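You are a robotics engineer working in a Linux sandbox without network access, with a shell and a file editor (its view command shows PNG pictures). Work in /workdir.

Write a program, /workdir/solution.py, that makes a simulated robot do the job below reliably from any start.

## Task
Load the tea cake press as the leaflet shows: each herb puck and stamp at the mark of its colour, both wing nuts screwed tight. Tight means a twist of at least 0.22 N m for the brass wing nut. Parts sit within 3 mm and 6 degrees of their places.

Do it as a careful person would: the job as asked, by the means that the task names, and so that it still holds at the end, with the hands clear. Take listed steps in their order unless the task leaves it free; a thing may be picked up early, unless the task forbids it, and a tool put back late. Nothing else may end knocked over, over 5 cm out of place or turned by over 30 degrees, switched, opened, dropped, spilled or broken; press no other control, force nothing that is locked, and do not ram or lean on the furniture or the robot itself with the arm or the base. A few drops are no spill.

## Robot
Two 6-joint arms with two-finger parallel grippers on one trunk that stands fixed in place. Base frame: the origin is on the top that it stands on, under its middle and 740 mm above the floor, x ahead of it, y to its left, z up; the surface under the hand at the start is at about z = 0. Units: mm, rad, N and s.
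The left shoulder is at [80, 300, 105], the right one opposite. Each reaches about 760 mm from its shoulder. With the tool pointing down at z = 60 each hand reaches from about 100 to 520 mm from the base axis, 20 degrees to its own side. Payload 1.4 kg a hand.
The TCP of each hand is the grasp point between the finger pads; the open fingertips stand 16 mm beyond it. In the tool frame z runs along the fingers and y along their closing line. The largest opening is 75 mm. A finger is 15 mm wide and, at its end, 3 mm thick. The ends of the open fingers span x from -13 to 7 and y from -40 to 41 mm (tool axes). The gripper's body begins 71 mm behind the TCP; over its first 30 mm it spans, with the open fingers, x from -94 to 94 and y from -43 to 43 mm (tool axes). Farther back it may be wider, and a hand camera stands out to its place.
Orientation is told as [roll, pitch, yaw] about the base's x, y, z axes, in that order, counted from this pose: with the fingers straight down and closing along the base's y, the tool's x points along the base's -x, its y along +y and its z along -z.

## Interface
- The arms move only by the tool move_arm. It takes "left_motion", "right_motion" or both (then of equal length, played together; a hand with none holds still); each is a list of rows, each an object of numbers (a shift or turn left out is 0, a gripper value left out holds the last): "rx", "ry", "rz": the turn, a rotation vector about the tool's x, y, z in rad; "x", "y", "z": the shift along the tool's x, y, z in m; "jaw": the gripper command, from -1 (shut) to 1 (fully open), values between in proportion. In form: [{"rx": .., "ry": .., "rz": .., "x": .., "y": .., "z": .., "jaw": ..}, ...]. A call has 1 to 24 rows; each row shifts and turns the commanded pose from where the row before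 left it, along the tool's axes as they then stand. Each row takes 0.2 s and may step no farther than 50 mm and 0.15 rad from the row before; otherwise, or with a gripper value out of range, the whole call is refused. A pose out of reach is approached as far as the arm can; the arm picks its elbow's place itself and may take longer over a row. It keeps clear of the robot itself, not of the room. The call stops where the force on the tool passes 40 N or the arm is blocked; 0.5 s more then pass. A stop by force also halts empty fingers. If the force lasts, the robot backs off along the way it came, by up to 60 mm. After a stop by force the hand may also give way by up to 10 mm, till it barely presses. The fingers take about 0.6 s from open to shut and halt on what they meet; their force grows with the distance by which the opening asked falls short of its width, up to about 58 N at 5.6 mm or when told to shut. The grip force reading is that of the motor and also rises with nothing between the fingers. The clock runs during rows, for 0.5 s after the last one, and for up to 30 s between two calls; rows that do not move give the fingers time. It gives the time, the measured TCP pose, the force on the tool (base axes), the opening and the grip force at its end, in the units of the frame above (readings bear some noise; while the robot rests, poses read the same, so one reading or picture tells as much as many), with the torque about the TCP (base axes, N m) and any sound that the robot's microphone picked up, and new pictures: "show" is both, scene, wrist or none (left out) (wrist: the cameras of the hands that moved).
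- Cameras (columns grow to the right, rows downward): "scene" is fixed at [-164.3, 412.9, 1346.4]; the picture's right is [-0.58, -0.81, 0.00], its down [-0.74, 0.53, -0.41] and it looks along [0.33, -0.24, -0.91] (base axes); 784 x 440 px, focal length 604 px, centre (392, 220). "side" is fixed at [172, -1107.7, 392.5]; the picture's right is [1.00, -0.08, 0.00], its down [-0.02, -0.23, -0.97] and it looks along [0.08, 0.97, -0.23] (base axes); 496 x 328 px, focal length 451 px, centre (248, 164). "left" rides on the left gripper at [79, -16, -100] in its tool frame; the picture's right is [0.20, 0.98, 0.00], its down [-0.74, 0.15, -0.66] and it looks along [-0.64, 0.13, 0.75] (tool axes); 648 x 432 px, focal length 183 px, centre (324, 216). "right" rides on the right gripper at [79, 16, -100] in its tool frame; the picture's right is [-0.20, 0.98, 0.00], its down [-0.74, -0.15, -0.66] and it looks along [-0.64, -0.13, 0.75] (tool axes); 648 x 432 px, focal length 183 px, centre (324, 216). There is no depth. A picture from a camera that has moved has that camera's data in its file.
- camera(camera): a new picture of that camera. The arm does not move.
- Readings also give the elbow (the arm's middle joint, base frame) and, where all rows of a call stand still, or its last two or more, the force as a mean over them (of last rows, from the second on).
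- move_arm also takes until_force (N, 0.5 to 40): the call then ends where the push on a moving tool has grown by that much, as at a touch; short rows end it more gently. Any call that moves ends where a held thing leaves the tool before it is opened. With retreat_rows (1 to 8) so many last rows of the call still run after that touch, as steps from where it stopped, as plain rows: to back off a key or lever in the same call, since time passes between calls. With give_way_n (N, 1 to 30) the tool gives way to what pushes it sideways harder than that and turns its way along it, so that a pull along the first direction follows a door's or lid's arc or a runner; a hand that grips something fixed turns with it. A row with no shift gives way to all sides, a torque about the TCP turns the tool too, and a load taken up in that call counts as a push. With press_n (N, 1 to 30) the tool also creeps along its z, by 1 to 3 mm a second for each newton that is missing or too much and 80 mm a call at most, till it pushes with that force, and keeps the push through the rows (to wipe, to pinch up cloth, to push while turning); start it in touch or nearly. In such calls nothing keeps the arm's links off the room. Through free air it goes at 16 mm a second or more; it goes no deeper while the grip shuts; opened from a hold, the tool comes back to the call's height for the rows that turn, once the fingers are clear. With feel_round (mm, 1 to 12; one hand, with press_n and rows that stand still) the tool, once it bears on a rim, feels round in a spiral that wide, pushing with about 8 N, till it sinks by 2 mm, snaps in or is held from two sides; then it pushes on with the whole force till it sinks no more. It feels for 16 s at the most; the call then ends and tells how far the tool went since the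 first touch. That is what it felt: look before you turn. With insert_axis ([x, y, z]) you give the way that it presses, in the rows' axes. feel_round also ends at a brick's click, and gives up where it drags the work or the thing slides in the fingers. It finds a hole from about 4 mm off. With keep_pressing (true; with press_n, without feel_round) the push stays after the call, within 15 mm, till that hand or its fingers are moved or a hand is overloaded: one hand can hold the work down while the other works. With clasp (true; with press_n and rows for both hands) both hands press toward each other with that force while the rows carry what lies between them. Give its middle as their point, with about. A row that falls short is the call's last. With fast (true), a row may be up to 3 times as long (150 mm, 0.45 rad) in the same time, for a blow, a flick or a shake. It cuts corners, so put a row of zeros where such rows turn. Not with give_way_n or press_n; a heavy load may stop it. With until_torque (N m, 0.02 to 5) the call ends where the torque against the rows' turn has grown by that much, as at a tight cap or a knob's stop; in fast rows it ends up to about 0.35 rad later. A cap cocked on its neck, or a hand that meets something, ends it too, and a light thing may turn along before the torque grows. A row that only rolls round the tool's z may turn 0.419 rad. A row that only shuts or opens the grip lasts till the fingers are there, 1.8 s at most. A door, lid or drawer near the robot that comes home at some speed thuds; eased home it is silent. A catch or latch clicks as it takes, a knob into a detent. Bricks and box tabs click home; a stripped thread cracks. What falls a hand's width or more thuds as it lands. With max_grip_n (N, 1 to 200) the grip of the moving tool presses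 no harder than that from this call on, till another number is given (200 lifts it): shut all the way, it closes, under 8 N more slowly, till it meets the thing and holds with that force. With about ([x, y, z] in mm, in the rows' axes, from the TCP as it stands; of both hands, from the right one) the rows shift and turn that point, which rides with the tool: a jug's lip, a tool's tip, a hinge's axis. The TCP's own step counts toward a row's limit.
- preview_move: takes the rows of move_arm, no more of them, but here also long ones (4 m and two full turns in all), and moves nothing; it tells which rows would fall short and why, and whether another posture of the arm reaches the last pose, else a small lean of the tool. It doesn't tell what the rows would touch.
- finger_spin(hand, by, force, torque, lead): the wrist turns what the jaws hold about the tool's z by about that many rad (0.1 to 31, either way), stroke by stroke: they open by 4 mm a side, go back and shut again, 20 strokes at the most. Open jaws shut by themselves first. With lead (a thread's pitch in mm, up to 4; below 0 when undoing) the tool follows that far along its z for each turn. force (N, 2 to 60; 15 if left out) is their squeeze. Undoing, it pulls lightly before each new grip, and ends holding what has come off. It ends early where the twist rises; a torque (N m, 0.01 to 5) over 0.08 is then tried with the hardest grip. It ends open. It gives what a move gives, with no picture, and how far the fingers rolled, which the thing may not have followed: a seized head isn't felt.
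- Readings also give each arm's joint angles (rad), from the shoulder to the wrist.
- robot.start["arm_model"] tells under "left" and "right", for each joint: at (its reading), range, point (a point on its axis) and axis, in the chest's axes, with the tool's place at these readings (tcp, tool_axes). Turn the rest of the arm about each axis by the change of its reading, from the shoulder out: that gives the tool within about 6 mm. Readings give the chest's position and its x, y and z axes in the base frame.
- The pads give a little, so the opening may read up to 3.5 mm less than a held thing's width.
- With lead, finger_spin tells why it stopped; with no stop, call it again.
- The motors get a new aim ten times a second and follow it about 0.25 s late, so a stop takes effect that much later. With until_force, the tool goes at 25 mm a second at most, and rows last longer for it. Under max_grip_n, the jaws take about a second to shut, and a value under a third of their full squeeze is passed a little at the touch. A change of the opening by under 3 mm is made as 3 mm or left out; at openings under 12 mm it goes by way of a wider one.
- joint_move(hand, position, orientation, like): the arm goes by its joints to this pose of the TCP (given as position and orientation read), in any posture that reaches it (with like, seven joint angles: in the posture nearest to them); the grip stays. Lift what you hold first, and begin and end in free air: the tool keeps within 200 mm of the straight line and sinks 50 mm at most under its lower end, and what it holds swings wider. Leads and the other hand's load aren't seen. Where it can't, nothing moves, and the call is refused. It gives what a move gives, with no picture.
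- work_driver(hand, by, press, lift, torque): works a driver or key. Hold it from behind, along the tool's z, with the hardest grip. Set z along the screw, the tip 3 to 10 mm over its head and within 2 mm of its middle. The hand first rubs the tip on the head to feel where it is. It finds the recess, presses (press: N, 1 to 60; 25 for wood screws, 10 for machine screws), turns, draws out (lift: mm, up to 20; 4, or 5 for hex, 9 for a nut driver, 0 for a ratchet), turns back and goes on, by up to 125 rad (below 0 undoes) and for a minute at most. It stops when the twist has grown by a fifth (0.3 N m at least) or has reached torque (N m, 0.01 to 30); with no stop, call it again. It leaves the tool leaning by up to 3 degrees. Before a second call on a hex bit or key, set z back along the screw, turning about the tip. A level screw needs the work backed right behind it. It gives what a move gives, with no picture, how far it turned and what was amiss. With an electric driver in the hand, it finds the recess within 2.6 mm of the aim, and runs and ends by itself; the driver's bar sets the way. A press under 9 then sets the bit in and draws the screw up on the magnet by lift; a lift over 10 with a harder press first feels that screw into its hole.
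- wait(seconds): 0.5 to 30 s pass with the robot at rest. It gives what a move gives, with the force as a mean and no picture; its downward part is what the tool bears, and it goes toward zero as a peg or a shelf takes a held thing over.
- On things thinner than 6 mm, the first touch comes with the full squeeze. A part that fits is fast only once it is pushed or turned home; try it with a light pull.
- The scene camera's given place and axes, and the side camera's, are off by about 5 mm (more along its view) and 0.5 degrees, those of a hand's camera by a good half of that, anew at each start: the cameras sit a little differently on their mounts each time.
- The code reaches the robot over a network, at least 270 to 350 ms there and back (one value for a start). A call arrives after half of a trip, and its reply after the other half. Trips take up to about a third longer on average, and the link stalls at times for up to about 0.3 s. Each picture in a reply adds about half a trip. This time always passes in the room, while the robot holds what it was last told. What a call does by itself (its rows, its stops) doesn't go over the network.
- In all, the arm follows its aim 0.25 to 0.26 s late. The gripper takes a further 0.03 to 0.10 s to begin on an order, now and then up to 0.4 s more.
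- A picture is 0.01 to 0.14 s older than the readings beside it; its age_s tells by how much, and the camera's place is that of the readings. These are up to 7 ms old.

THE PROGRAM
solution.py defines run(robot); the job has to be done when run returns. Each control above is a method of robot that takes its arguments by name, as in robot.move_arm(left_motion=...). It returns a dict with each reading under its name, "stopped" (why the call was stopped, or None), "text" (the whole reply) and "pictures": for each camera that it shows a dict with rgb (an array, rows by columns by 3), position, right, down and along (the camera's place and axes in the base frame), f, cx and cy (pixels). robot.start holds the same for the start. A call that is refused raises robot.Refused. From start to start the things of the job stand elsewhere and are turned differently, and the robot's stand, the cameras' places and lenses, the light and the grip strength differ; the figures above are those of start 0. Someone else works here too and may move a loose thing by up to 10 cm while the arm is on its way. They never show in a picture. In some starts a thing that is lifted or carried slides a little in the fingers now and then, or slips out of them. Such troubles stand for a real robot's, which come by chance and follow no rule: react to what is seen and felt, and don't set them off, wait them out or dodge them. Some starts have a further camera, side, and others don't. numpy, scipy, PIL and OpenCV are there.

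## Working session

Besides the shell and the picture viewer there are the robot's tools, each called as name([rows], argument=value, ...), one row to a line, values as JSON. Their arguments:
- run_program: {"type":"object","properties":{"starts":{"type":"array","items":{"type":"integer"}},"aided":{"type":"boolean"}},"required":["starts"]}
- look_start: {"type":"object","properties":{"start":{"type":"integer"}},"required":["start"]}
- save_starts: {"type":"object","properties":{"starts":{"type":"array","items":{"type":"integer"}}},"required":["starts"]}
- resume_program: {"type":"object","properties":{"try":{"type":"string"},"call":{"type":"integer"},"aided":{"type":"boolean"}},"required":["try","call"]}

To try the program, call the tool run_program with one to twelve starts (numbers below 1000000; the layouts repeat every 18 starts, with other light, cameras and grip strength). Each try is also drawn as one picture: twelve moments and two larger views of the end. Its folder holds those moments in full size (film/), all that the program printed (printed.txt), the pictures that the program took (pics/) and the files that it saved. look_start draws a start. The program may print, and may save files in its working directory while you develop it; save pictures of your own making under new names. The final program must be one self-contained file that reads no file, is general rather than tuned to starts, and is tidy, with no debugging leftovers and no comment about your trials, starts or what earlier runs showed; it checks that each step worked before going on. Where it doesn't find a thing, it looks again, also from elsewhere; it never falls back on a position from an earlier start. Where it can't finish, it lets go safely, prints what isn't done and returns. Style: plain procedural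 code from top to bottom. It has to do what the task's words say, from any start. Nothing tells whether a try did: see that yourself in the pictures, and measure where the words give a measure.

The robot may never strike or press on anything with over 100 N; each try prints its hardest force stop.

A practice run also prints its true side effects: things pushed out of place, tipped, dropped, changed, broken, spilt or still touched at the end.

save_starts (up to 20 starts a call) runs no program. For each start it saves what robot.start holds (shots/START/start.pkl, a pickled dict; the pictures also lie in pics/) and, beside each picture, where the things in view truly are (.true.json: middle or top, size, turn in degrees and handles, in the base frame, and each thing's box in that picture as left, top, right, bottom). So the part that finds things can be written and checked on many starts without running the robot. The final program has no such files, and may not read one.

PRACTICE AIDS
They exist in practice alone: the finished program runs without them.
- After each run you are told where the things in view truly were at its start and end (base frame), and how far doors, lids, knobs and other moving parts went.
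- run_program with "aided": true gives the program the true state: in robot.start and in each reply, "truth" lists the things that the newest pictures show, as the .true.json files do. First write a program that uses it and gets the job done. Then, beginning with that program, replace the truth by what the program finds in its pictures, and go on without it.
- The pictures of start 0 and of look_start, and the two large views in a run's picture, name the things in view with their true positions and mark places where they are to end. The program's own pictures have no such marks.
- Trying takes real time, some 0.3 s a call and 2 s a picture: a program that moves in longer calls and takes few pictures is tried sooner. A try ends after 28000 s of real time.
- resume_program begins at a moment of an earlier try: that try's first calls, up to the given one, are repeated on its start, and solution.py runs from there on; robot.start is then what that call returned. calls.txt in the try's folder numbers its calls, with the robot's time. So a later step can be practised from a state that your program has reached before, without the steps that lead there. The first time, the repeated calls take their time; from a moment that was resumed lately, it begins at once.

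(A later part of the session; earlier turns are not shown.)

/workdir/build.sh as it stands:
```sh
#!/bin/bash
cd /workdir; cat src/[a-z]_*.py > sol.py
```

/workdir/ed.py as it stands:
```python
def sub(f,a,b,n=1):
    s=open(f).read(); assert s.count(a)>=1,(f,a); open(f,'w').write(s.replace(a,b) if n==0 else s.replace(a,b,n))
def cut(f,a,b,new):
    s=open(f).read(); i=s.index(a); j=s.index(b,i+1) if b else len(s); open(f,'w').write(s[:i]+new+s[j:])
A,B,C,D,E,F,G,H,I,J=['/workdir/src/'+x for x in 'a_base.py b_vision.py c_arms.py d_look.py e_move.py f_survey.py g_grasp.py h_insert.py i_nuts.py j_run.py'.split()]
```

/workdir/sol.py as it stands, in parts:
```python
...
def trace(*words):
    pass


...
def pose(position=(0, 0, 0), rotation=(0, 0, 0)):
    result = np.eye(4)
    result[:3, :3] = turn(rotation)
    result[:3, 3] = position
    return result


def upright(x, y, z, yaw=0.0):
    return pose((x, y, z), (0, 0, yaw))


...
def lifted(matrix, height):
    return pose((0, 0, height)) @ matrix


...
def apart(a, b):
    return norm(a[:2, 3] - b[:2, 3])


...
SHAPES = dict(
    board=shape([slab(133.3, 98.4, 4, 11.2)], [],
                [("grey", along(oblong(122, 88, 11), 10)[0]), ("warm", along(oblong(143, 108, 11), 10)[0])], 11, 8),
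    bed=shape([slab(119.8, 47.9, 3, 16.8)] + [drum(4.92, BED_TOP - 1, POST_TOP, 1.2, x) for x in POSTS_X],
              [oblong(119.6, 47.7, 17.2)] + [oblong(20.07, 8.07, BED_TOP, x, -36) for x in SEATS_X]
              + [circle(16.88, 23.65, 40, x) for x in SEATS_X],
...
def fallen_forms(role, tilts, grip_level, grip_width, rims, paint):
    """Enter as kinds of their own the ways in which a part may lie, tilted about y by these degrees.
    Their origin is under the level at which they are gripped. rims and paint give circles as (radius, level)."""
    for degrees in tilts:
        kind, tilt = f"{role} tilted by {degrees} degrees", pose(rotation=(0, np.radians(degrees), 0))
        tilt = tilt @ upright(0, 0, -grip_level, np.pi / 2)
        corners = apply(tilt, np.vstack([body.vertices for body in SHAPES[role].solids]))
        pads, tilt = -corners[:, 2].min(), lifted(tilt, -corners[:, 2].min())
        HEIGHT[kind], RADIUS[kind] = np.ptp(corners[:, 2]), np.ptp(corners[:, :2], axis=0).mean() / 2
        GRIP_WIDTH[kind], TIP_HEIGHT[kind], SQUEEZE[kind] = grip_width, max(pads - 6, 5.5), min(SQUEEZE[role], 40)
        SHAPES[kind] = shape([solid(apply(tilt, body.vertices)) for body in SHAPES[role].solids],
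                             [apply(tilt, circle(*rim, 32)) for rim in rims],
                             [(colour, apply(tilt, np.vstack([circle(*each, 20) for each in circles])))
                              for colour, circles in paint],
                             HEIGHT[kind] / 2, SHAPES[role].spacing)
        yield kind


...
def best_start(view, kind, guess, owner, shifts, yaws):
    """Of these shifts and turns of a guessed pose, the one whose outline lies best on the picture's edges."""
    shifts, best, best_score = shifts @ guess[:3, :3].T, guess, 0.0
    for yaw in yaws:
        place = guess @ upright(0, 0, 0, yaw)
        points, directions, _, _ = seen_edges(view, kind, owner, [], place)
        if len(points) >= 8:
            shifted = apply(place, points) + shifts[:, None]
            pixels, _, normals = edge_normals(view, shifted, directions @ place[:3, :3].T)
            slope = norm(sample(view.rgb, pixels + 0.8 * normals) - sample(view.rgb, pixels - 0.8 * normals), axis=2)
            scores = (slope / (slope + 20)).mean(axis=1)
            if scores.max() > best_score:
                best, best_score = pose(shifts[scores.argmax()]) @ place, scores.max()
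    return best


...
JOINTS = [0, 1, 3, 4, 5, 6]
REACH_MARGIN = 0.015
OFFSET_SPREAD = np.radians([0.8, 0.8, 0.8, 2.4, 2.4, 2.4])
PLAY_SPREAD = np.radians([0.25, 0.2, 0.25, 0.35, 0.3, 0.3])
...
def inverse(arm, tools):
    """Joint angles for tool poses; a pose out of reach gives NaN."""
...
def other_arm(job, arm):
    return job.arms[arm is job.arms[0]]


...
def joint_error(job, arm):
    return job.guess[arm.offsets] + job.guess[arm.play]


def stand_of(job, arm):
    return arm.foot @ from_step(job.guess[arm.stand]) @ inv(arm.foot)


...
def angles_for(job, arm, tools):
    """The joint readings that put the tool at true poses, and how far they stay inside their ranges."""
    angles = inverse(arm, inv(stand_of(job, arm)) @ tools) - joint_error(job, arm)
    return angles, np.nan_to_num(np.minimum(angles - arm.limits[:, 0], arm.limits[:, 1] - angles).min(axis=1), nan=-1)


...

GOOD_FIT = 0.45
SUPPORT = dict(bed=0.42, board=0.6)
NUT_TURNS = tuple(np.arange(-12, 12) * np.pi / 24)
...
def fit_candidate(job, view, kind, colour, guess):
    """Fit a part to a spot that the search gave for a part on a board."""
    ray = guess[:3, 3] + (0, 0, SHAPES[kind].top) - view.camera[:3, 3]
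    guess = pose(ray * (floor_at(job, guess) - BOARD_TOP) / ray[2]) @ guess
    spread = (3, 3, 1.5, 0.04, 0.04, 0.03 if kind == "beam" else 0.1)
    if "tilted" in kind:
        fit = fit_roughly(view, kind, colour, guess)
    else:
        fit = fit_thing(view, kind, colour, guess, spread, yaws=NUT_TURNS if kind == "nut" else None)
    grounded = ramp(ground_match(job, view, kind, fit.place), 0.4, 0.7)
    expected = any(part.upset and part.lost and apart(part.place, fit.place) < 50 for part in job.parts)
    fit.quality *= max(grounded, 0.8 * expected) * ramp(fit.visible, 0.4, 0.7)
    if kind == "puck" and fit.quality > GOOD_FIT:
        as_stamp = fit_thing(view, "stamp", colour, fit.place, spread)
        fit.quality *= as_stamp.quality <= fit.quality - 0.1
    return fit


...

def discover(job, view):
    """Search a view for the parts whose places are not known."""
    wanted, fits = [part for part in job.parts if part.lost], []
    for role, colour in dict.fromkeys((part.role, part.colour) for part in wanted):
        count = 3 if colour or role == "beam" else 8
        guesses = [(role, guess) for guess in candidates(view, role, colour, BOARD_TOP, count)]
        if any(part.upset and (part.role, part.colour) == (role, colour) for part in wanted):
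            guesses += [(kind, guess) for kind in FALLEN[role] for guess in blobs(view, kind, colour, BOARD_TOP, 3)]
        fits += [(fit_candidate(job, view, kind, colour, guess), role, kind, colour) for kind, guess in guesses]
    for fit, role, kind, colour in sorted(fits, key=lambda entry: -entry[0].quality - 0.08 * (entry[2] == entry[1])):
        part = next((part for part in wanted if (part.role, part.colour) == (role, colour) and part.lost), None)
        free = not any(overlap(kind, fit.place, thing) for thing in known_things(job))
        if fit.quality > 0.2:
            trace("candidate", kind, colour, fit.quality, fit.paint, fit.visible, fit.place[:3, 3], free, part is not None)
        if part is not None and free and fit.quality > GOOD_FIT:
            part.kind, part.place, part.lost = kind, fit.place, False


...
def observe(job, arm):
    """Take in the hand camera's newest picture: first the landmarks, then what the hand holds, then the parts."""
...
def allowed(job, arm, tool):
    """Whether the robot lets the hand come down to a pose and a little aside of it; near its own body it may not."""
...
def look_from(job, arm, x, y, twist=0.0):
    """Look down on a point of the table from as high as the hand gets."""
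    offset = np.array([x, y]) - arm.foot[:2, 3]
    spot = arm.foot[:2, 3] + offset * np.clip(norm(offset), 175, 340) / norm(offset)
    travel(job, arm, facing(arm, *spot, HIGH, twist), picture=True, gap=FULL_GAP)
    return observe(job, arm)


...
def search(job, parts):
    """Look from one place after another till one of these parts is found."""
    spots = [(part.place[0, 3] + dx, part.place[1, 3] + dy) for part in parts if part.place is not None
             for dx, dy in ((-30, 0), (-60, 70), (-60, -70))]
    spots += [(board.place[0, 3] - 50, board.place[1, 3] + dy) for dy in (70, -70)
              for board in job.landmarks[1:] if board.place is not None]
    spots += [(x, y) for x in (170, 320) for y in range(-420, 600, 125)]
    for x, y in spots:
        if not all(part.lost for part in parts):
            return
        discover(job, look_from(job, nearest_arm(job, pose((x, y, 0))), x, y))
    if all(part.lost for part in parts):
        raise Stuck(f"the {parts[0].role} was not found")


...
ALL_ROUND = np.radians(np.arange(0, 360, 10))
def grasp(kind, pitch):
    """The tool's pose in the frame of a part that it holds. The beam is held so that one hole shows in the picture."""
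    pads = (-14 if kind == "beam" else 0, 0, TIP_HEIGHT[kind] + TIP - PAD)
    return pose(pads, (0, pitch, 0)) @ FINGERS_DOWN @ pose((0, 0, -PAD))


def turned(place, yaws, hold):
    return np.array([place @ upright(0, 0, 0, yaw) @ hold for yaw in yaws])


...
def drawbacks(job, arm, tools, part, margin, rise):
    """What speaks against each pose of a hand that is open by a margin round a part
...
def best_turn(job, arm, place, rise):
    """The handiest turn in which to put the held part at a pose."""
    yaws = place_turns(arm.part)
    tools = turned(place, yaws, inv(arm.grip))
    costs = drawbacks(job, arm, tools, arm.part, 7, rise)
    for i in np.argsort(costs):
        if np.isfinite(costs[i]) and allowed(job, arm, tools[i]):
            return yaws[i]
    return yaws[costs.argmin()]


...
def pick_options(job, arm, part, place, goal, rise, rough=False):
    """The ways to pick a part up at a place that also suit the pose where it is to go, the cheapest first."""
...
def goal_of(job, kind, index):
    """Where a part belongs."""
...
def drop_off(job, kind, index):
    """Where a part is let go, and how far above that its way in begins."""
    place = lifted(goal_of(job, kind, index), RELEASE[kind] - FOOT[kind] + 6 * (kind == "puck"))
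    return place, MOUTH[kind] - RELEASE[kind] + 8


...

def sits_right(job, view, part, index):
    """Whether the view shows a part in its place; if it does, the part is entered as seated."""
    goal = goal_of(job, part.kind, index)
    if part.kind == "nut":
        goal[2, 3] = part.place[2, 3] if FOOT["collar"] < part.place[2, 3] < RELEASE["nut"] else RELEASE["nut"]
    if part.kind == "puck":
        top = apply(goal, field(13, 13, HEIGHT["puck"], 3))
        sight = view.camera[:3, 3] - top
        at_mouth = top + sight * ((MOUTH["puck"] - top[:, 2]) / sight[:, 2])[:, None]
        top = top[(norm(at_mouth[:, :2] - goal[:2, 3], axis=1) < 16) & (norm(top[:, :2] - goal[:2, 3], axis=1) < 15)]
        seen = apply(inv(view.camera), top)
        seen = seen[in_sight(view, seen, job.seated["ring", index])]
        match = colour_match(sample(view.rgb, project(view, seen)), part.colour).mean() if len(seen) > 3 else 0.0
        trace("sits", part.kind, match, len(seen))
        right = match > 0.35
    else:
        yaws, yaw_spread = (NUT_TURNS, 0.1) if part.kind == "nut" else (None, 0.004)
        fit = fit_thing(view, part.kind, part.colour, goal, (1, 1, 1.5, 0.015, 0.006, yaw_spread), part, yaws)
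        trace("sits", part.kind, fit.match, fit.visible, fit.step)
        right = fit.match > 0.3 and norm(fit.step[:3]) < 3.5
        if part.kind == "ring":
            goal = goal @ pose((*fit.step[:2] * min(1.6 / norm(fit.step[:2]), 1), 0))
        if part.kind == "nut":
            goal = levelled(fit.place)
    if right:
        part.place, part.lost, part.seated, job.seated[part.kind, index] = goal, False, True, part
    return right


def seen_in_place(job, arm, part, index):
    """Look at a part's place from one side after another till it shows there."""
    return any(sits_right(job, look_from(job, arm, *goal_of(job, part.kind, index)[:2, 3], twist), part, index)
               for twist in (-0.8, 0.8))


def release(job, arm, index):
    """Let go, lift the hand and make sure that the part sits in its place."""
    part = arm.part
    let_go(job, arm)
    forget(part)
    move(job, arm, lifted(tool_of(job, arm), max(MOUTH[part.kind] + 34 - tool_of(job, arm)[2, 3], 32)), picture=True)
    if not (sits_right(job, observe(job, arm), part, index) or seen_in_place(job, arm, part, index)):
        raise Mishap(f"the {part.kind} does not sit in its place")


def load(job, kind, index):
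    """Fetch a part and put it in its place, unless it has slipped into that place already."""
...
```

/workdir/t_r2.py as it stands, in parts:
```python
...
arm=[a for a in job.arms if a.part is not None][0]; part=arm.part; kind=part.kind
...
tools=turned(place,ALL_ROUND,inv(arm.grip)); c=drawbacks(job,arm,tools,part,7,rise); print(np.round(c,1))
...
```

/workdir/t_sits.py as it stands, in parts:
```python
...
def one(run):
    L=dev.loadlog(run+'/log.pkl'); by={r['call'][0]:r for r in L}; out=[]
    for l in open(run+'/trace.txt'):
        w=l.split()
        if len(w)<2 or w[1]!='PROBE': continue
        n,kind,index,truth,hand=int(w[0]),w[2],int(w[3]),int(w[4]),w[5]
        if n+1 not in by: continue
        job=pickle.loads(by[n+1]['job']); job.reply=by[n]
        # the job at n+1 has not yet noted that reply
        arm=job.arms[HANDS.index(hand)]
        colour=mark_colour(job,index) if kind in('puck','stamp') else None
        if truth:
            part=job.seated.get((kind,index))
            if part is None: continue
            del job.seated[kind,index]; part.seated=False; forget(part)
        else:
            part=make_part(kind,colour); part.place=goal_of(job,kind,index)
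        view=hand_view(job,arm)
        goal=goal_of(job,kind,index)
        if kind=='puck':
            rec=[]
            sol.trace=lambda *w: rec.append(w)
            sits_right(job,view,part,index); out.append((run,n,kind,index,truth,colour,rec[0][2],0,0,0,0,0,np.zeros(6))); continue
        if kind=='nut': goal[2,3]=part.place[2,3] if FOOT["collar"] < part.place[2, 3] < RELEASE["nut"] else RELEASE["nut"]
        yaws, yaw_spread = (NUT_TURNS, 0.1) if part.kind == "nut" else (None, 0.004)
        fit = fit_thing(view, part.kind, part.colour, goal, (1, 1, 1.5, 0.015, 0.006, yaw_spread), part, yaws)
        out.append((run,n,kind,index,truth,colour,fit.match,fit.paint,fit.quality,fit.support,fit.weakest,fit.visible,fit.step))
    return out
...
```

View /workdir/v/a.png

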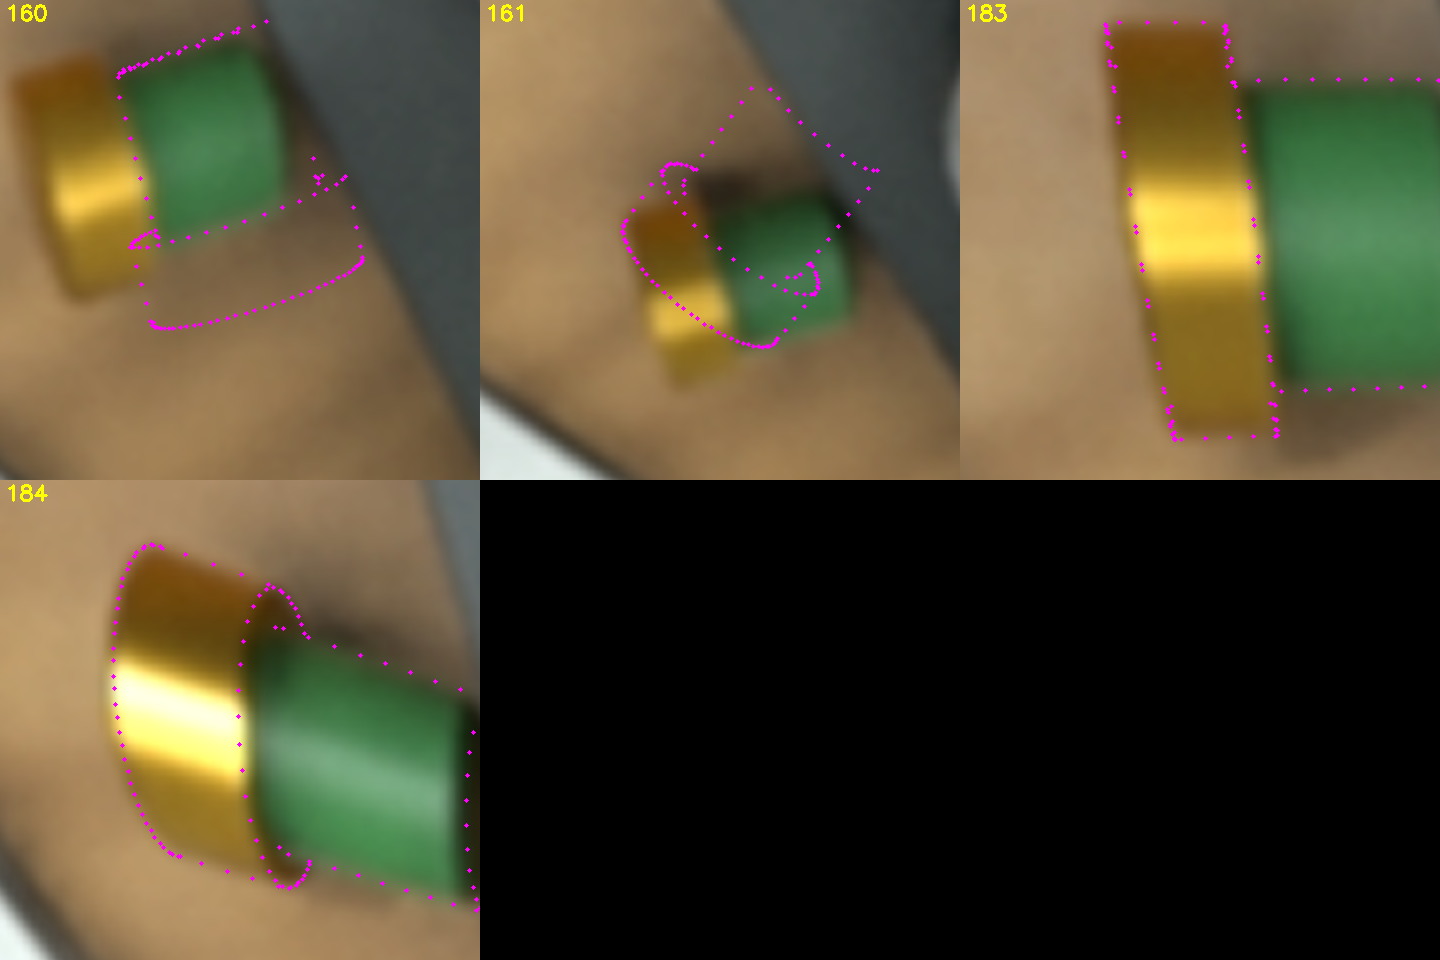

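```bash
cd /workdir && grep -H "candidate .*tilted" runs/0{3,4}*/trace.txt | sed 's/\/trace.txt//; s/runs\///; s/ tilted by /@/; s/ degrees//' | awk '{print $1,$3,$4,$5,$6,$7,$8,$9,$10,$11,$12}' | sort -k2,2 -k1,1 | head -150; ls runs/041_start153; cat t_fall.py | head -40
```

```text
031_start2:18 collar@90 None 0.74 1.00 1.00 [251.9 -108.1 6.3] True True
031_start4:22 collar@90 None 0.74 1.00 1.00 [256.4 -118.0 6.2] True True
031_start4:35 collar@90 None 0.26 0.71 0.88 [220.7 -282.7 8.2] True False
039_start306:178 collar@90 None 0.28 1.00 1.00 [373.3 -155.2 8.6] False False
040_start315:103 collar@90 None 0.26 0.99 1.00 [303.5 -98.6 8.5] False False
040_start315:181 collar@90 None 0.73 1.00 1.00 [278.7 -83.1 6.2] True True
040_start315:197 collar@90 None 0.31 0.99 1.00 [262.6 386.8 7.7] False False
040_start315:98 collar@90 None 0.22 1.00 1.00 [298.1 -127.5 8.3] True True
040_start315:98 collar@90 None 0.23 1.00 1.00 [297.9 -125.1 8.1] True True
040_start319:166 collar@90 None 0.23 0.96 1.00 [260.5 -154.0 7.8] False False
040_start322:167 collar@90 None 0.23 0.99 1.00 [215.5 -68.3 8.0] False False
031_start2:59 nut@140 None 0.29 0.57 1.00 [239.5 -175.0 8.1] False False
031_start4:47 nut@140 None 0.61 0.84 1.00 [254.2 -102.5 6.7] False False
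034_start207:161 nut@140 None 0.23 0.69 0.89 [300.0 -191.2 8.1] False False
034_start207:161 nut@140 None 0.28 0.95 0.75 [215.4 -21.5 8.2] False False
036_start219:330 nut@140 None 0.46 0.98 1.00 [269.9 68.5 17.6] True False
036_start219:342 nut@140 None 0.22 0.67 0.92 [273.9 97.8 17.6] False False
036_start219:342 nut@140 None 0.34 0.95 1.00 [132.3 13.3 -0.6] False False
036_start219:352 nut@140 None 0.24 0.78 1.00 [295.9 -21.1 -0.4] False False
039_start309:323 nut@140 None 0.20 0.90 1.00 [205.9 -1.7 0.2] False False
039_start309:323 nut@140 None 0.46 0.73 1.00 [218.9 -3.4 -1.4] False False
040_start316:141 nut@140 None 0.24 0.74 0.69 [232.3 -179.7 9.5] False False
040_start323:294 nut@140 None 0.26 0.53 1.00 [256.7 -307.5 7.3] False False
041_start39:318 nut@140 None 0.32 0.93 0.97 [214.1 0.7 -1.4] False False
031_start2:59 nut@180 None 0.57 0.85 0.92 [234.2 -177.2 4.4] False False
031_start4:47 nut@180 None 0.24 0.66 1.00 [258.4 -102.1 6.3] False False
031_start4:77 nut@180 None 0.63 0.94 1.00 [255.9 -128.3 4.6] False False
034_start204:263 nut@180 None 0.59 0.91 1.00 [177.1 -66.3 5.5] False False
034_start207:161 nut@180 None 0.33 1.00 0.93 [203.6 -25.7 8.6] False False
034_start207:161 nut@180 None 0.50 0.95 1.00 [302.5 -199.2 2.1] False False
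034_start207:166 nut@180 None 0.45 0.96 1.00 [335.9 -195.1 7.9] False False
034_start209:339 nut@180 None 0.37 0.97 1.00 [146.6 -265.6 0.4] False False
036_start219:330 nut@180 None 0.23 0.89 1.00 [122.8 11.3 -1.6] False False
036_start219:342 nut@180 None 0.51 1.00 1.00 [121.6 15.2 -2.7] False False
036_start219:352 nut@180 None 0.40 0.89 1.00 [282.5 -13.1 -1.0] False False
039_start309:323 nut@180 None 0.56 0.89 1.00 [214.0 2.6 -3.1] False False
039_start310:324 nut@180 None 0.62 0.95 1.00 [307.3 438.1 6.1] False False
040_start316:141 nut@180 None 0.58 0.93 0.93 [285.0 -9.5 0.2] False False
040_start316:142 nut@180 None 0.24 0.60 0.92 [231.9 -173.0 7.3] False False
040_start316:142 nut@180 None 0.36 0.82 0.60 [267.0 -5.1 2.9] False False
040_start323:294 nut@180 None 0.38 0.63 1.00 [249.6 -305.7 5.2] False False
041_start39:318 nut@180 None 0.44 0.98 1.00 [221.3 9.4 -4.7] False False
031_start2:47 nut@90 None 0.54 0.89 1.00 [260.6 -69.5 7.4] True True
031_start4:47 nut@90 None 0.63 0.96 1.00 [254.2 -102.6 6.6] True True
031_start4:64 nut@90 None 0.21 0.64 1.00 [254.6 -148.9 8.6] False False
031_start4:64 nut@90 None 0.53 0.96 1.00 [266.0 -144.8 8.6] True True
036_start219:352 nut@90 None 0.24 0.86 1.00 [289.6 -7.7 0.9] False False
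039_start309:323 nut@90 None 0.25 0.75 1.00 [219.1 -11.2 -0.6] False False
039_start310:309 nut@90 None 0.25 0.81 1.00 [254.7 -22.6 8.1] False False
039_start310:309 nut@90 None 0.49 0.89 1.00 [261.1 -21.1 7.5] True True
040_start323:278 nut@90 None 0.50 0.94 1.00 [227.0 -328.3 9.4] True True
040_start323:294 nut@90 None 0.21 0.74 1.00 [261.2 -305.8 7.7] False False
031_start2:93 puck@90 red 0.31 0.71 1.00 [340.7 430.4 7.7] False False
031_start2:93 puck@90 red 0.33 0.97 1.00 [337.9 435.4 7.6] False False
031_start2:93 puck@90 red 0.47 0.98 1.00 [342.3 437.8 6.8] False False
031_start4:135 puck@90 red 0.33 0.99 1.00 [328.4 395.6 7.4] False False
034_start211:44 puck@90 red 0.39 0.91 1.00 [300.5 315.8 9.5] False False
034_start211:44 puck@90 red 0.41 0.83 1.00 [299.3 319.2 10.8] False False
034_start211:47 puck@90 red 0.31 0.78 1.00 [274.2 343.0 7.3] False False
034_start211:47 puck@90 red 0.34 0.89 1.00 [273.1 341.2 8.9] False False
039_start308:64 puck@90 red 0.25 0.89 0.96 [291.5 448.1 8.7] False False
039_start308:64 puck@90 red 0.46 0.96 1.00 [287.1 440.6 9.3] False False
039_start308:66 puck@90 red 0.35 0.92 1.00 [253.6 460.6 9.5] False False
031_start2:104 ring@90 None 0.35 1.00 1.00 [220.0 422.7 8.6] True False
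031_start2:104 ring@90 None 0.71 1.00 1.00 [263.8 419.5 7.2] False False
031_start2:104 ring@90 None 0.72 1.00 1.00 [263.7 419.8 7.3] True True
031_start4:148 ring@90 None 0.26 0.69 1.00 [299.6 394.5 8.4] False False
031_start4:148 ring@90 None 0.49 1.00 1.00 [281.7 417.7 7.3] True True
031_start4:148 ring@90 None 0.49 1.00 1.00 [282.4 416.5 7.3] False False
033_start142:23 ring@90 None 0.25 0.95 0.76 [208.4 398.5 8.6] False False
033_start142:43 ring@90 None 0.31 0.99 0.97 [262.4 377.5 9.5] False False
033_start142:43 ring@90 None 0.40 0.98 0.99 [261.2 380.0 6.4] False False
033_start143:8 ring@90 None 0.40 0.98 1.00 [274.3 280.6 7.5] False False
033_start143:8 ring@90 None 0.50 1.00 1.00 [351.5 265.5 7.9] True False
034_start208:9 ring@90 None 0.23 0.93 1.00 [489.8 211.1 0.1] True False
034_start210:19 ring@90 None 0.20 0.91 1.00 [269.4 471.6 7.2] False True
034_start210:19 ring@90 None 0.24 0.94 1.00 [261.4 472.3 7.0] False True
036_start213:39 ring@90 None 0.32 1.00 1.00 [209.7 370.5 7.8] True False
036_start213:39 ring@90 None 0.54 1.00 1.00 [238.8 352.6 8.7] True True
036_start213:55 ring@90 None 0.25 0.97 1.00 [333.6 309.6 6.8] True True
036_start213:56 ring@90 None 0.35 0.90 1.00 [218.7 -155.4 7.9] False True
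036_start213:58 ring@90 None 0.27 0.82 1.00 [215.1 -141.1 8.2] False True
036_start213:60 ring@90 None 0.23 0.95 0.84 [244.9 -276.4 8.9] True True
036_start213:60 ring@90 None 0.39 1.00 1.00 [353.2 -254.4 8.2] True True
036_start213:66 ring@90 None 0.39 1.00 1.00 [340.8 308.5 7.1] True True
036_start220:8 ring@90 None 0.25 0.88 0.97 [492.1 152.8 0.3] True False
036_start245:41 ring@90 None 0.27 0.96 1.00 [213.9 418.0 8.7] False False
039_start300:35 ring@90 None 0.24 1.00 0.97 [235.4 389.8 8.5] True False
039_start300:38 ring@90 None 0.25 0.81 1.00 [271.4 428.1 7.7] False False
039_start300:38 ring@90 None 0.32 1.00 0.89 [357.1 343.7 7.7] True False
039_start306:43 ring@90 None 0.34 1.00 1.00 [267.3 313.1 7.5] True False
039_start307:20 ring@90 None 0.21 1.00 0.92 [305.9 300.3 8.0] True False
039_start307:20 ring@90 None 0.26 0.93 1.00 [255.2 398.2 9.8] False False
039_start308:48 ring@90 None 0.28 1.00 1.00 [223.0 401.4 8.8] False False
039_start308:48 ring@90 None 0.30 1.00 1.00 [241.4 370.5 7.2] True False
039_start309:48 ring@90 None 0.20 1.00 1.00 [214.4 271.5 9.0] True False
039_start309:48 ring@90 None 0.42 1.00 0.93 [345.9 230.2 7.6] False False
039_start310:22 ring@90 None 0.20 0.95 1.00 [251.6 453.3 8.8] False False
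039_start310:24 ring@90 None 0.35 0.73 0.89 [315.1 412.9 8.4] False False
040_start314:9 ring@90 None 0.21 1.00 0.98 [288.6 259.8 6.8] True False
040_start314:9 ring@90 None 0.36 0.99 0.78 [168.0 255.2 9.2] False False
040_start315:45 ring@90 None 0.21 0.97 0.90 [327.0 357.4 8.7] True False
040_start321:5 ring@90 None 0.52 1.00 1.00 [216.2 311.2 8.2] False False
040_start321:5 ring@90 None 0.55 0.98 1.00 [340.8 309.5 8.2] True False
031_start2:70 stamp@101 red 0.60 0.90 1.00 [329.0 -154.4 5.8] True True
031_start4:88 stamp@101 red 0.63 0.84 1.00 [337.1 -147.8 5.3] True True
034_start205:105 stamp@101 yellow 0.25 0.71 1.00 [388.5 -175.0 6.4] False False
039_start310:95 stamp@101 red 0.21 0.58 1.00 [334.8 -129.3 8.1] False False
040_start312:91 stamp@101 red 0.48 0.96 1.00 [223.4 -169.5 10.7] False False
040_start315:98 stamp@101 red 0.26 1.00 0.95 [366.3 -146.0 8.0] True True
040_start315:98 stamp@101 yellow 0.24 1.00 1.00 [354.0 -344.5 -0.9] True True
041_start153:160 stamp@101 green 0.22 0.82 0.84 [249.0 83.6 -0.3] True True
041_start153:183 stamp@101 green 0.42 0.91 0.97 [224.2 70.7 -1.8] True True
041_start153:184 stamp@101 green 0.42 0.73 0.87 [225.0 69.7 -1.7] True True
041_start312:136 stamp@101 yellow 0.26 0.73 1.00 [316.2 -207.3 7.4] False False
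041_start312:136 stamp@101 yellow 0.27 0.73 1.00 [316.3 -207.3 7.3] False False
031_start4:105 stamp@180 red 0.20 0.63 0.70 [345.1 403.6 8.4] False True
031_start4:105 stamp@180 red 0.22 0.68 0.66 [345.3 404.7 7.9] False True
031_start4:135 stamp@180 red 0.24 0.65 0.90 [323.1 400.6 9.2] False True
031_start4:135 stamp@180 red 0.39 0.94 0.86 [322.4 391.4 7.0] False True
033_start142:103 stamp@180 red 0.56 0.98 1.00 [248.9 -226.7 6.8] False False
039_start311:99 stamp@180 red 0.38 0.94 1.00 [238.4 -220.7 6.7] False False
040_start315:98 stamp@180 yellow 0.39 1.00 1.00 [346.7 -334.9 -2.4] True True
calls.txt
film
film.png
log.pkl
pics
printed.txt
solution.py
trace.txt
import sys,pickle,time,cv2,sol
from sol import *
from dev import *
def fix(job):
    for p in job.parts:
        p.role=getattr(p,'role',p.kind); p.upset=getattr(p,'upset',p.lost)
tiles=[]; sol.trace=lambda *w: show('   ',*w) if w[0] in('candidate','form') or (w[0]=='part' and mode=='s') else None
for a in sys.argv[1:]:
    run,ns,*f=a.split(':'); mode=f[0] if f else 'd'
    L=loadlog(f'runs/{run}/log.pkl'); by={r['call'][0]:r for r in L}
    for n in map(int,ns.split(',')):
        r=by[n]; job=pickle.loads(by[n+1]['job']); job.reply=r; fix(job)
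        arm=[a for a in job.arms if a.hand in r['pictures']][0]; v=hand_view(job,arm)
        print(run,n,[(t['name'],t['centre'],t['tilt']) for t in r.get('truth',[]) if t['tilt']>5 and 'leaf' not in t['name']])
        t0=time.time(); P=[p for p in job.parts if p.lost and p.place is not None]
        if mode=='d':
            for p in P: p.upset=True
            discover(job,v)
        else:
            P=[p for p in job.parts if not p.lost and not p.seated and apart(p.place,tool_of(job,arm))<(30 if mode=='s' else 130)]
            for p in P: p.upset=True; sight_part(job,v,p)
        print('  ->',[(p.kind,p.colour,p.lost,p.place[:3,3].round()) for p in P],'%.1f s'%(time.time()-t0))
        for p in job.parts:
            if p.lost: p.place=None
        aim(job,arm,v); im=overlay(job,v,np.uint8(np.clip(r['pictures'][arm.hand]['rgb']*1.2,0,255)),3)[:720,480:1440]; im=cv2.resize(im,(480,360),interpolation=cv2.INTER_AREA); cv2.putText(im,f'{run[-3:]}:{n}',(5,20),0,.7,(0,255,255),2); tiles.append(im)
while len(tiles)%3: tiles.append(tiles[0]*0)
cv2.imwrite('v/a.png',np.vstack([np.hstack(tiles[i:i+3]) for i in range(0,len(tiles),3)]))
```

```bash
cd /workdir && cp -r src v/src_v1 && python - <<'E'
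from ed import *
# 1 seated check
sub(H,'''def sits_right(job, view, part, index):
    """Whether the view shows a part in its place; if it does, the part is entered as seated."""''','''def sits_right(job, view, part, index, least_match):
    """Whether the view shows a part in its place; if it does, the part is entered as seated."""''')
sub(H,"right = match > 0.35","right = match > least_match")
sub(H,"right = fit.match > 0.3 and","right = fit.match > least_match and")
sub(H,'''    return any(sits_right(job, look_from(job, arm, *goal_of(job, part.kind, index)[:2, 3], twist), part, index)
               for twist in (-0.8, 0.8))''','''    x, y = goal_of(job, part.kind, index)[:2, 3]
    return any(sits_right(job, look_from(job, arm, x, y, twist), part, index, GOOD_FIT) for twist in (-0.8, 0.8))''')
sub(H,"sits_right(job, observe(job, arm), part, index) or","sits_right(job, observe(job, arm), part, index, WEAK_FIT) or")
sub(D,"GOOD_FIT = 0.45\n","GOOD_FIT, WEAK_FIT = 0.45, 0.33\n")
# 2 fallen parts
sub(B,'''    """Of these shifts and turns of a guessed pose, the one whose outline lies best on the picture's edges."""
    shifts, best, best_score = shifts @ guess[:3, :3].T, guess, 0.0
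    for yaw in yaws:
        place = guess @ upright(0, 0, 0, yaw)
''','''    """Of these shifts and turns of a thing, with the middle of its paint over a guessed pose,
    the one whose outline lies best on the picture's edges."""
    shifts, best, best_score = shifts @ guess[:3, :3].T, guess, 0.0
    for yaw in yaws:
        place = guess @ upright(0, 0, 0, yaw) @ pose(SHAPES[kind].paint[0][1].mean(axis=0) * (-1, -1, 0))
''')
sub(D,'''def discover(job, view):''','''def discover(job, view, least_quality=GOOD_FIT):''')
sub(D,"if part is not None and free and fit.quality > GOOD_FIT:","if part is not None and free and fit.quality > least_quality:")
sub(D,'''    if kind == "puck" and fit.quality > GOOD_FIT:''','''    if kind == "puck" and fit.quality > WEAK_FIT:''')
sub(F,'''    """Look from one place after another till one of these parts is found."""''','''    """Look from one place after another till one of these parts is found. In a second round a weak fit will do."""''')
sub(F,"    for x, y in spots:\n","    for least_quality, (x, y) in product((GOOD_FIT, WEAK_FIT), spots):\n")
sub(F,"pose((x, y, 0))), x, y))","pose((x, y, 0))), x, y), least_quality)")
# 3 reach
sub(C,"REACH_MARGIN = 0.015\n","REACH_MARGIN, STRETCHED_ELBOW = 0.015, 0.4\n")
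sub(C,'''    """The joint readings that put the tool at true poses, and how far they stay inside their ranges."""
    angles = inverse(arm, inv(stand_of(job, arm)) @ tools) - joint_error(job, arm)
    return angles, np.nan_to_num(np.minimum(angles - arm.limits[:, 0], arm.limits[:, 1] - angles).min(axis=1), nan=-1)
''','''    """The joint readings that put the tool at true poses, and the room that they leave
    to the ends of their ranges and to a stretched elbow."""
    angles = inverse(arm, inv(stand_of(job, arm)) @ tools) - joint_error(job, arm)
    rooms = np.c_[angles - arm.limits[:, 0], arm.limits[:, 1] - angles, (angles[:, 2] - STRETCHED_ELBOW) / 2]
    return angles, np.nan_to_num(rooms.min(axis=1), nan=-1)
''')
sub(G,'''    for i in np.argsort(costs):
        if np.isfinite(costs[i]) and allowed(job, arm, tools[i]):
            return yaws[i]
    return yaws[costs.argmin()]
''','''    order = np.lexsort((-angles_for(job, arm, tools)[1], costs))
    return yaws[next((i for i in order if allowed(job, arm, tools[i])), order[0])]
''')
E
./build.sh; python t_fs.py 041_start153 stamp green 160 161 183 184 163| grep 101 | awk '!s[$1]++'; cat t_r2.py; grep -n "did not go in" -B45 runs/041_start39/trace.txt | grep -v landmark | cut -c1-190 | tail -42
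```

```text
160 stamp tilted by 101 degrees guess [227.5 89.8 8.0] -> [222.2 69.8 -1.4] yaw 61.14 q 0.49 sup 0.48 weak 0.51 paint 0.96 vis 0.96 ground 0.98 [-0.1 -0.9 -1.4 | -2.0 1.4 1.2]
161 stamp tilted by 101 degrees guess [225.0 92.5 8.0] -> [220.5 71.3 0.2] yaw 60.38 q 0.43 sup 0.44 weak 0.41 paint 0.93 vis 0.93 ground 1.00 [0.7 -0.2 0.2 | 0.7 -0.7 0.4]
183 stamp tilted by 101 degrees guess [235.0 87.5 8.0] -> [223.8 70.2 -1.2] yaw 61.30 q 0.42 sup 0.41 weak 0.42 paint 0.92 vis 0.97 ground 0.98 [-1.4 0.1 -1.2 | 1.8 2.3 1.3]
184 stamp tilted by 101 degrees guess [232.5 89.2 8.0] -> [225.2 69.4 -2.0] yaw 61.94 q 0.41 sup 0.47 weak 0.40 paint 0.73 vis 0.87 ground 0.99 [-1.2 -1.9 -2.0 | -1.5 0.4 1.9]
163 stamp tilted by 101 degrees guess [232.5 90.3 8.0] -> [222.7 71.4 -1.5] yaw 61.55 q 0.42 sup 0.55 weak 0.28 paint 0.97 vis 0.98 ground 1.00 [-0.7 -1.0 -1.5 | 0.4 2.2 1.5]
import pickle,sol,sys,traceback
from sol import *
from dev import *
run,n,idx=sys.argv[1],int(sys.argv[2]),int(sys.argv[3])
L=loadlog(f'runs/{run}/log.pkl'); by={r['call'][0]:r for r in L}
job=pickle.loads(by[n+1]['job']); job.reply=by[n]
arm=[a for a in job.arms if a.part is not None][0]; part=arm.part; kind=part.kind
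sol.allowed=lambda *a:True
place,rise=drop_off(job,kind,idx)
tools=turned(place,ALL_ROUND,inv(arm.grip)); c=drawbacks(job,arm,tools,part,7,rise); print(np.round(c,1))
yaw=best_turn(job,arm,place,rise)
over=held_at(job,arm,idx,yaw,MOUTH[kind]+14)
print(np.round(over,2), 'r',apart(over,arm.foot), angles_for(job,arm,over[None]))
start=tool_of(job,arm)
for h in np.linspace(LOW,HIGH,4):
    for name,t in (('start',start),('goal',over)):
        try: print(h,name,np.round(leaned(job,arm,climb(arm,t,h)[-1]),2))
        except Mishap as e: print(h,name,'FAIL',angles_for(job,arm,climb(arm,t,h)[-1][None]))
    try:
        ov=crossing(job,arm,start,over,h); tools = tools_at(job, arm, np.vstack([np.linspace(a, b, 4) for a, b in zip(ov, ov[1:])]))
        pts=np.vstack([obstacles(job), ROBOT])
        print(h,'room',clearance(tools,pts,arm.gap).min(),distance_to(SHAPES[arm.part.kind].solids, tools @ arm.grip, pts).min())
    except Mishap as e: print(h,'crossing fails')
756-201 held collar 0.50 1.00 0.57 [-1.5 -0.3 0.3 | 0.0 0.0 0.0]
757-201 slid collar 0.50 [-1.7 -0.2 0.9 | -0.0 -0.4 -0.0]
758-201 ERR [-3.8 0.9 25.1 | 12.4 0.1 -0.6]
759-201 inserted 3.91 25.06 [-0.0 -0.0 0.0]
760-202 > move_arm right 2  [184.1 130.7 142.9] F [-1.7 -2.0 -1.9] Mz -0.03 gap 20.70 46.60 
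762-202 held collar 0.38 1.00 0.57 [-1.4 -0.3 0.2 | 0.0 -0.2 0.0]
763-202 slid collar 0.37 [-1.9 -0.3 1.2 | -0.0 -0.5 0.0]
764-202 ERR [0.6 1.9 26.2 | 13.0 -3.8 0.1]
765-203 > move_arm right 2  [185.2 129.5 146.9] F [-3.6 -5.2 -2.1] Mz -0.03 gap 20.70 47.00 
767-203 held collar 0.44 1.00 0.57 [-1.4 -0.2 0.2 | -0.0 -0.2 0.0]
768-203 slid collar 0.43 [-1.8 -0.1 1.0 | -0.0 -0.3 -0.0]
769-203 ERR [-0.3 1.3 30.3 | 13.3 -3.6 0.1]
770-204 > move_arm right 2  [185.8 128.7 147.4] F [3.4 5.0 2.6] Mz -0.01 gap 20.70 46.40 
772-204 held collar 0.47 1.00 0.57 [-1.5 -0.3 0.3 | 0.0 -0.1 0.0]
773-204 slid collar 0.47 [-1.7 -0.2 1.0 | -0.0 -0.5 0.0]
774-204 ERR [0.2 0.4 30.3 | 13.1 -3.1 -0.1]
775-205 > move_arm right 5 {'until_force': 20} [184.8 131.3 128.0] F [1.1 -4.3 11.3] Mz 0.01 gap 20.70 46.30 
777-205 held collar 0.44 1.00 0.56 [-1.6 -0.2 0.4 | 0.1 0.0 0.0]
778-205 slid collar 0.41 [-1.9 -0.1 1.4 | -0.0 -0.6 -0.0]
779-205 ERR [0.6 1.7 13.0 | 11.0 -1.0 -0.4]
780-205 inserted 1.75 12.99 [-0.0 -0.0 0.0]
781-206 > move_arm right 2  [185.0 131.0 130.6] F [3.4 4.9 0.8] Mz 0.02 gap 20.70 46.30 
783-206 held collar 0.45 1.00 0.56 [-1.6 -0.2 0.5 | 0.0 -0.2 0.0]
784-206 slid collar 0.42 [-2.0 -0.1 1.6 | -0.1 -0.9 0.0]
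785-206 ERR [1.2 1.5 13.4 | 11.1 -3.8 -0.3]
786-207 > move_arm right 2  [185.4 129.8 149.0] F [2.8 6.2 1.9] Mz -0.10 gap 20.70 46.50 
788-207 held collar 0.39 1.00 0.57 [-1.5 -0.3 0.3 | 0.0 -0.0 -0.0]
789-207 slid collar 0.40 [-2.0 -0.1 1.2 | 0.0 -0.1 -0.0]
790-207 ERR [0.2 2.0 31.7 | 13.8 -3.4 0.9]
791-208 > move_arm right 2  [185.7 129.7 147.9] F [1.2 2.1 0.3] Mz 0.00 gap 20.70 47.50 
793-208 held collar 0.44 1.00 0.57 [-1.4 -0.4 0.2 | 0.1 0.0 -0.0]
794-208 slid collar 0.44 [-2.0 -0.4 1.2 | 0.0 0.5 -0.0]
795-208 ERR [0.1 1.5 30.7 | 13.6 -3.1 0.6]
796-209 > move_arm right 5 {'until_force': 20} [184.5 131.5 127.8] F [1.7 -4.4 11.9] Mz 0.02 gap 20.70 46.00 
798-209 held collar 0.53 1.00 0.47 [-1.5 -0.2 0.5 | 0.1 -0.0 0.0]
799-209 ERR [-3.0 1.8 12.2 | 10.5 -1.1 -0.7]
800-209 inserted 3.54 12.18 [-0.0 -0.0 0.0]
801:209 MISHAP the collar did not go in
```

```bash
cd /workdir && python - <<'E'
import glob,re,numpy as np
T={}
for f in sorted(glob.glob('runs/03[3-9]*/trace.txt')+glob.glob('runs/04*/trace.txt')):
    Ls=open(f).read().split('\n'); kind=None; errs=[]
    for l in Ls:
        w=l.split()
        if len(w)>2 and w[1]=='held': kind=w[2]
        if len(w)>2 and w[1]=='ERR':
            v=[float(x) for x in re.findall(r'-?\d+\.\d',l)]; errs.append(v)
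        if len(w)>2 and w[1]=='inserted' and len(errs)>1:
            v=errs[-2]; t=np.hypot(v[3],v[4]); T.setdefault(kind,[]).append(t)
            if t>3.5: print(f,w[0],kind,round(t,1),w[2:4])
for k,v in T.items(): print(k,len(v),np.round(np.percentile(v,[50,90,99,100]),1))
E
```

```text
runs/033_start135/trace.txt 107 stamp 6.9 ['0.80', '0.99']
runs/034_start200/trace.txt 98 stamp 7.6 ['1.80', '0.75']
runs/034_start208/trace.txt 110 stamp 6.9 ['0.94', '4.79']
runs/039_start308/trace.txt 130 stamp 9.3 ['0.95', '1.43']
runs/040_start316/trace.txt 97 stamp 8.9 ['2.60', '9.12']
runs/040_start316/trace.txt 101 stamp 6.8 ['2.96', '9.00']
runs/040_start316/trace.txt 105 stamp 6.5 ['3.59', '9.38']
runs/040_start316/trace.txt 109 stamp 6.8 ['3.56', '9.13']
runs/040_start316/trace.txt 113 stamp 6.6 ['3.17', '8.67']
runs/040_start316/trace.txt 117 stamp 6.6 ['2.03', '8.52']
runs/040_start316/trace.txt 121 stamp 6.1 ['2.16', '8.57']
runs/041_start20/trace.txt 137 stamp 9.4 ['4.78', '10.14']
runs/041_start20/trace.txt 141 stamp 7.0 ['6.15', '10.36']
runs/041_start20/trace.txt 145 stamp 6.0 ['2.28', '0.56']
runs/041_start39/trace.txt 185 collar 13.9 ['3.29', '12.71']
runs/041_start39/trace.txt 189 collar 14.3 ['2.94', '25.76']
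runs/041_start39/trace.txt 193 collar 13.4 ['1.53', '12.46']
runs/041_start39/trace.txt 197 collar 13.9 ['4.90', '26.01']
runs/041_start39/trace.txt 201 collar 13.9 ['3.91', '25.06']
runs/041_start39/trace.txt 205 collar 13.5 ['1.75', '12.99']
runs/041_start39/trace.txt 209 collar 13.9 ['3.54', '12.18']
ring 187 [0.2 0.4 0.8 0.9]
puck 183 [0.2 0.4 0.5 0.7]
stamp 191 [0.3 0.9 9.  9.4]
beam 62 [0.2 0.5 0.7 0.7]
collar 146 [ 0.2  0.6 13.9 14.3]
nut 126 [0.2 0.5 1.  1. ]
```

```bash
cd /workdir && cat > t_r3.py <<'E'
import pickle,sol,sys,re
from sol import *
from dev import *
sol.allowed=lambda *a:True
for run,n in (('033_start135',107),('034_start200',98),('034_start208',110),('039_start308',130),('040_start316',97),('041_start20',137),('041_start39',185)):
    L=pickle.load(open(f'runs/{run}/log.pkl','rb')); by={r['call'][0]:r for r in L}
    job=pickle.loads(by[n]['job']); arm=[a for a in job.arms if a.part is not None][0]; pi=[i for i,p in enumerate(job.parts) if p is arm.part][0]
    kind=arm.part.kind; idx=sum(k[0]==kind for k in job.seated)
    place,rise=drop_off(job,kind,idx)
    g=inv(arm.grip); print(run,kind,idx,arm.hand,'r goal %.0f'%apart(place,arm.foot),'other %.0f'%apart(place,other_arm(job,arm).foot),'pitch %.2f'%np.arcsin(abs(g[2,0])))
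    p0=max(int(l.split()[0]) for l in open(f'runs/{run}/trace.txt') if ' plans ' in l and int(l.split()[0])<n)
    job=pickle.loads(by[p0+1]['job']); part=job.parts[pi]; place,rise=drop_off(job,kind,idx)
    for e in (0.0,0.4):
        sol.STRETCHED_ELBOW=e if e else -5
        for a in job.arms:
            o=pick_options(job,a,part,part.place,place,rise)
            if o:
                T=turned(place,ALL_ROUND,grasp(kind,o[0].way[0])); c=drawbacks(job,a,T,part,7,rise); t=T[c.argmin()]
                print('   ',e,a.hand,'cost %.1f'%o[0].cost,'pitch',o[0].way[0],'elbow',[round(angles_for(job,a,lifted(t,h))[0][0,2],2) for h in (0,rise)],'room',[round(angles_for(job,a,lifted(t,h))[1][0],2) for h in (0,rise)])
E
python t_r3.py
```

```text
033_start135 stamp 1 right r goal 485 other 236 pitch 0.17
    0.0 right cost 2.1 pitch -0.24 elbow [np.float64(0.81), np.float64(0.67)] room [np.float64(0.26), np.float64(0.15)]
    0.4 right cost 2.1 pitch -0.36 elbow [np.float64(1.12), np.float64(1.03)] room [np.float64(0.36), np.float64(0.32)]
034_start200 stamp 1 right r goal 520 other 229 pitch 0.29
    0.0 right cost 2.2 pitch -0.36 elbow [np.float64(0.75), np.float64(0.59)] room [np.float64(0.38), np.float64(0.27)]
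    0.4 right cost 3.2 pitch 0.36 elbow [np.float64(0.88), np.float64(0.78)] room [np.float64(0.11), np.float64(0.11)]
034_start208 stamp 1 right r goal 526 other 250 pitch 0.40
    0.0 right cost 2.3 pitch -0.36 elbow [np.float64(0.69), np.float64(0.5)] room [np.float64(0.37), np.float64(0.24)]
    0.4 right cost 3.0 pitch 0.24 elbow [np.float64(0.8), np.float64(0.67)] room [np.float64(0.1), np.float64(0.09)]
039_start308 stamp 1 right r goal 517 other 233 pitch 0.29
    0.0 right cost 2.2 pitch -0.36 elbow [np.float64(0.69), np.float64(0.5)] room [np.float64(0.35), np.float64(0.22)]
    0.4 right cost 3.5 pitch 0.36 elbow [np.float64(0.84), np.float64(0.72)] room [np.float64(0.1), np.float64(0.1)]
040_start316 stamp 1 right r goal 525 other 245 pitch 0.38
    0.0 right cost 2.3 pitch -0.36 elbow [np.float64(0.7), np.float64(0.51)] room [np.float64(0.37), np.float64(0.23)]
    0.4 right cost 3.1 pitch 0.24 elbow [np.float64(0.8), np.float64(0.67)] room [np.float64(0.09), np.float64(0.08)]
041_start20 stamp 1 right r goal 518 other 224 pitch 0.30
    0.0 right cost 2.0 pitch -0.36 elbow [np.float64(0.77), np.float64(0.62)] room [np.float64(0.38), np.float64(0.26)]
    0.4 right cost 2.9 pitch -0.36 elbow [np.float64(0.78), np.float64(0.64)] room [np.float64(0.19), np.float64(0.12)]
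041_start39 collar 0 right r goal 455 other 203 pitch 0.25
    0.0 left cost 8.0 pitch 0.36 elbow [np.float64(2.28), np.float64(2.15)] room [np.float64(0.27), np.float64(0.14)]
    0.0 right cost 5.6 pitch 0.24 elbow [np.float64(1.2), np.float64(1.04)] room [np.float64(0.05), np.float64(0.05)]
    0.4 left cost 8.0 pitch 0.36 elbow [np.float64(2.28), np.float64(2.15)] room [np.float64(0.27), np.float64(0.14)]
    0.4 right cost 5.6 pitch 0.24 elbow [np.float64(1.2), np.float64(1.04)] room [np.float64(0.05), np.float64(0.05)]
```

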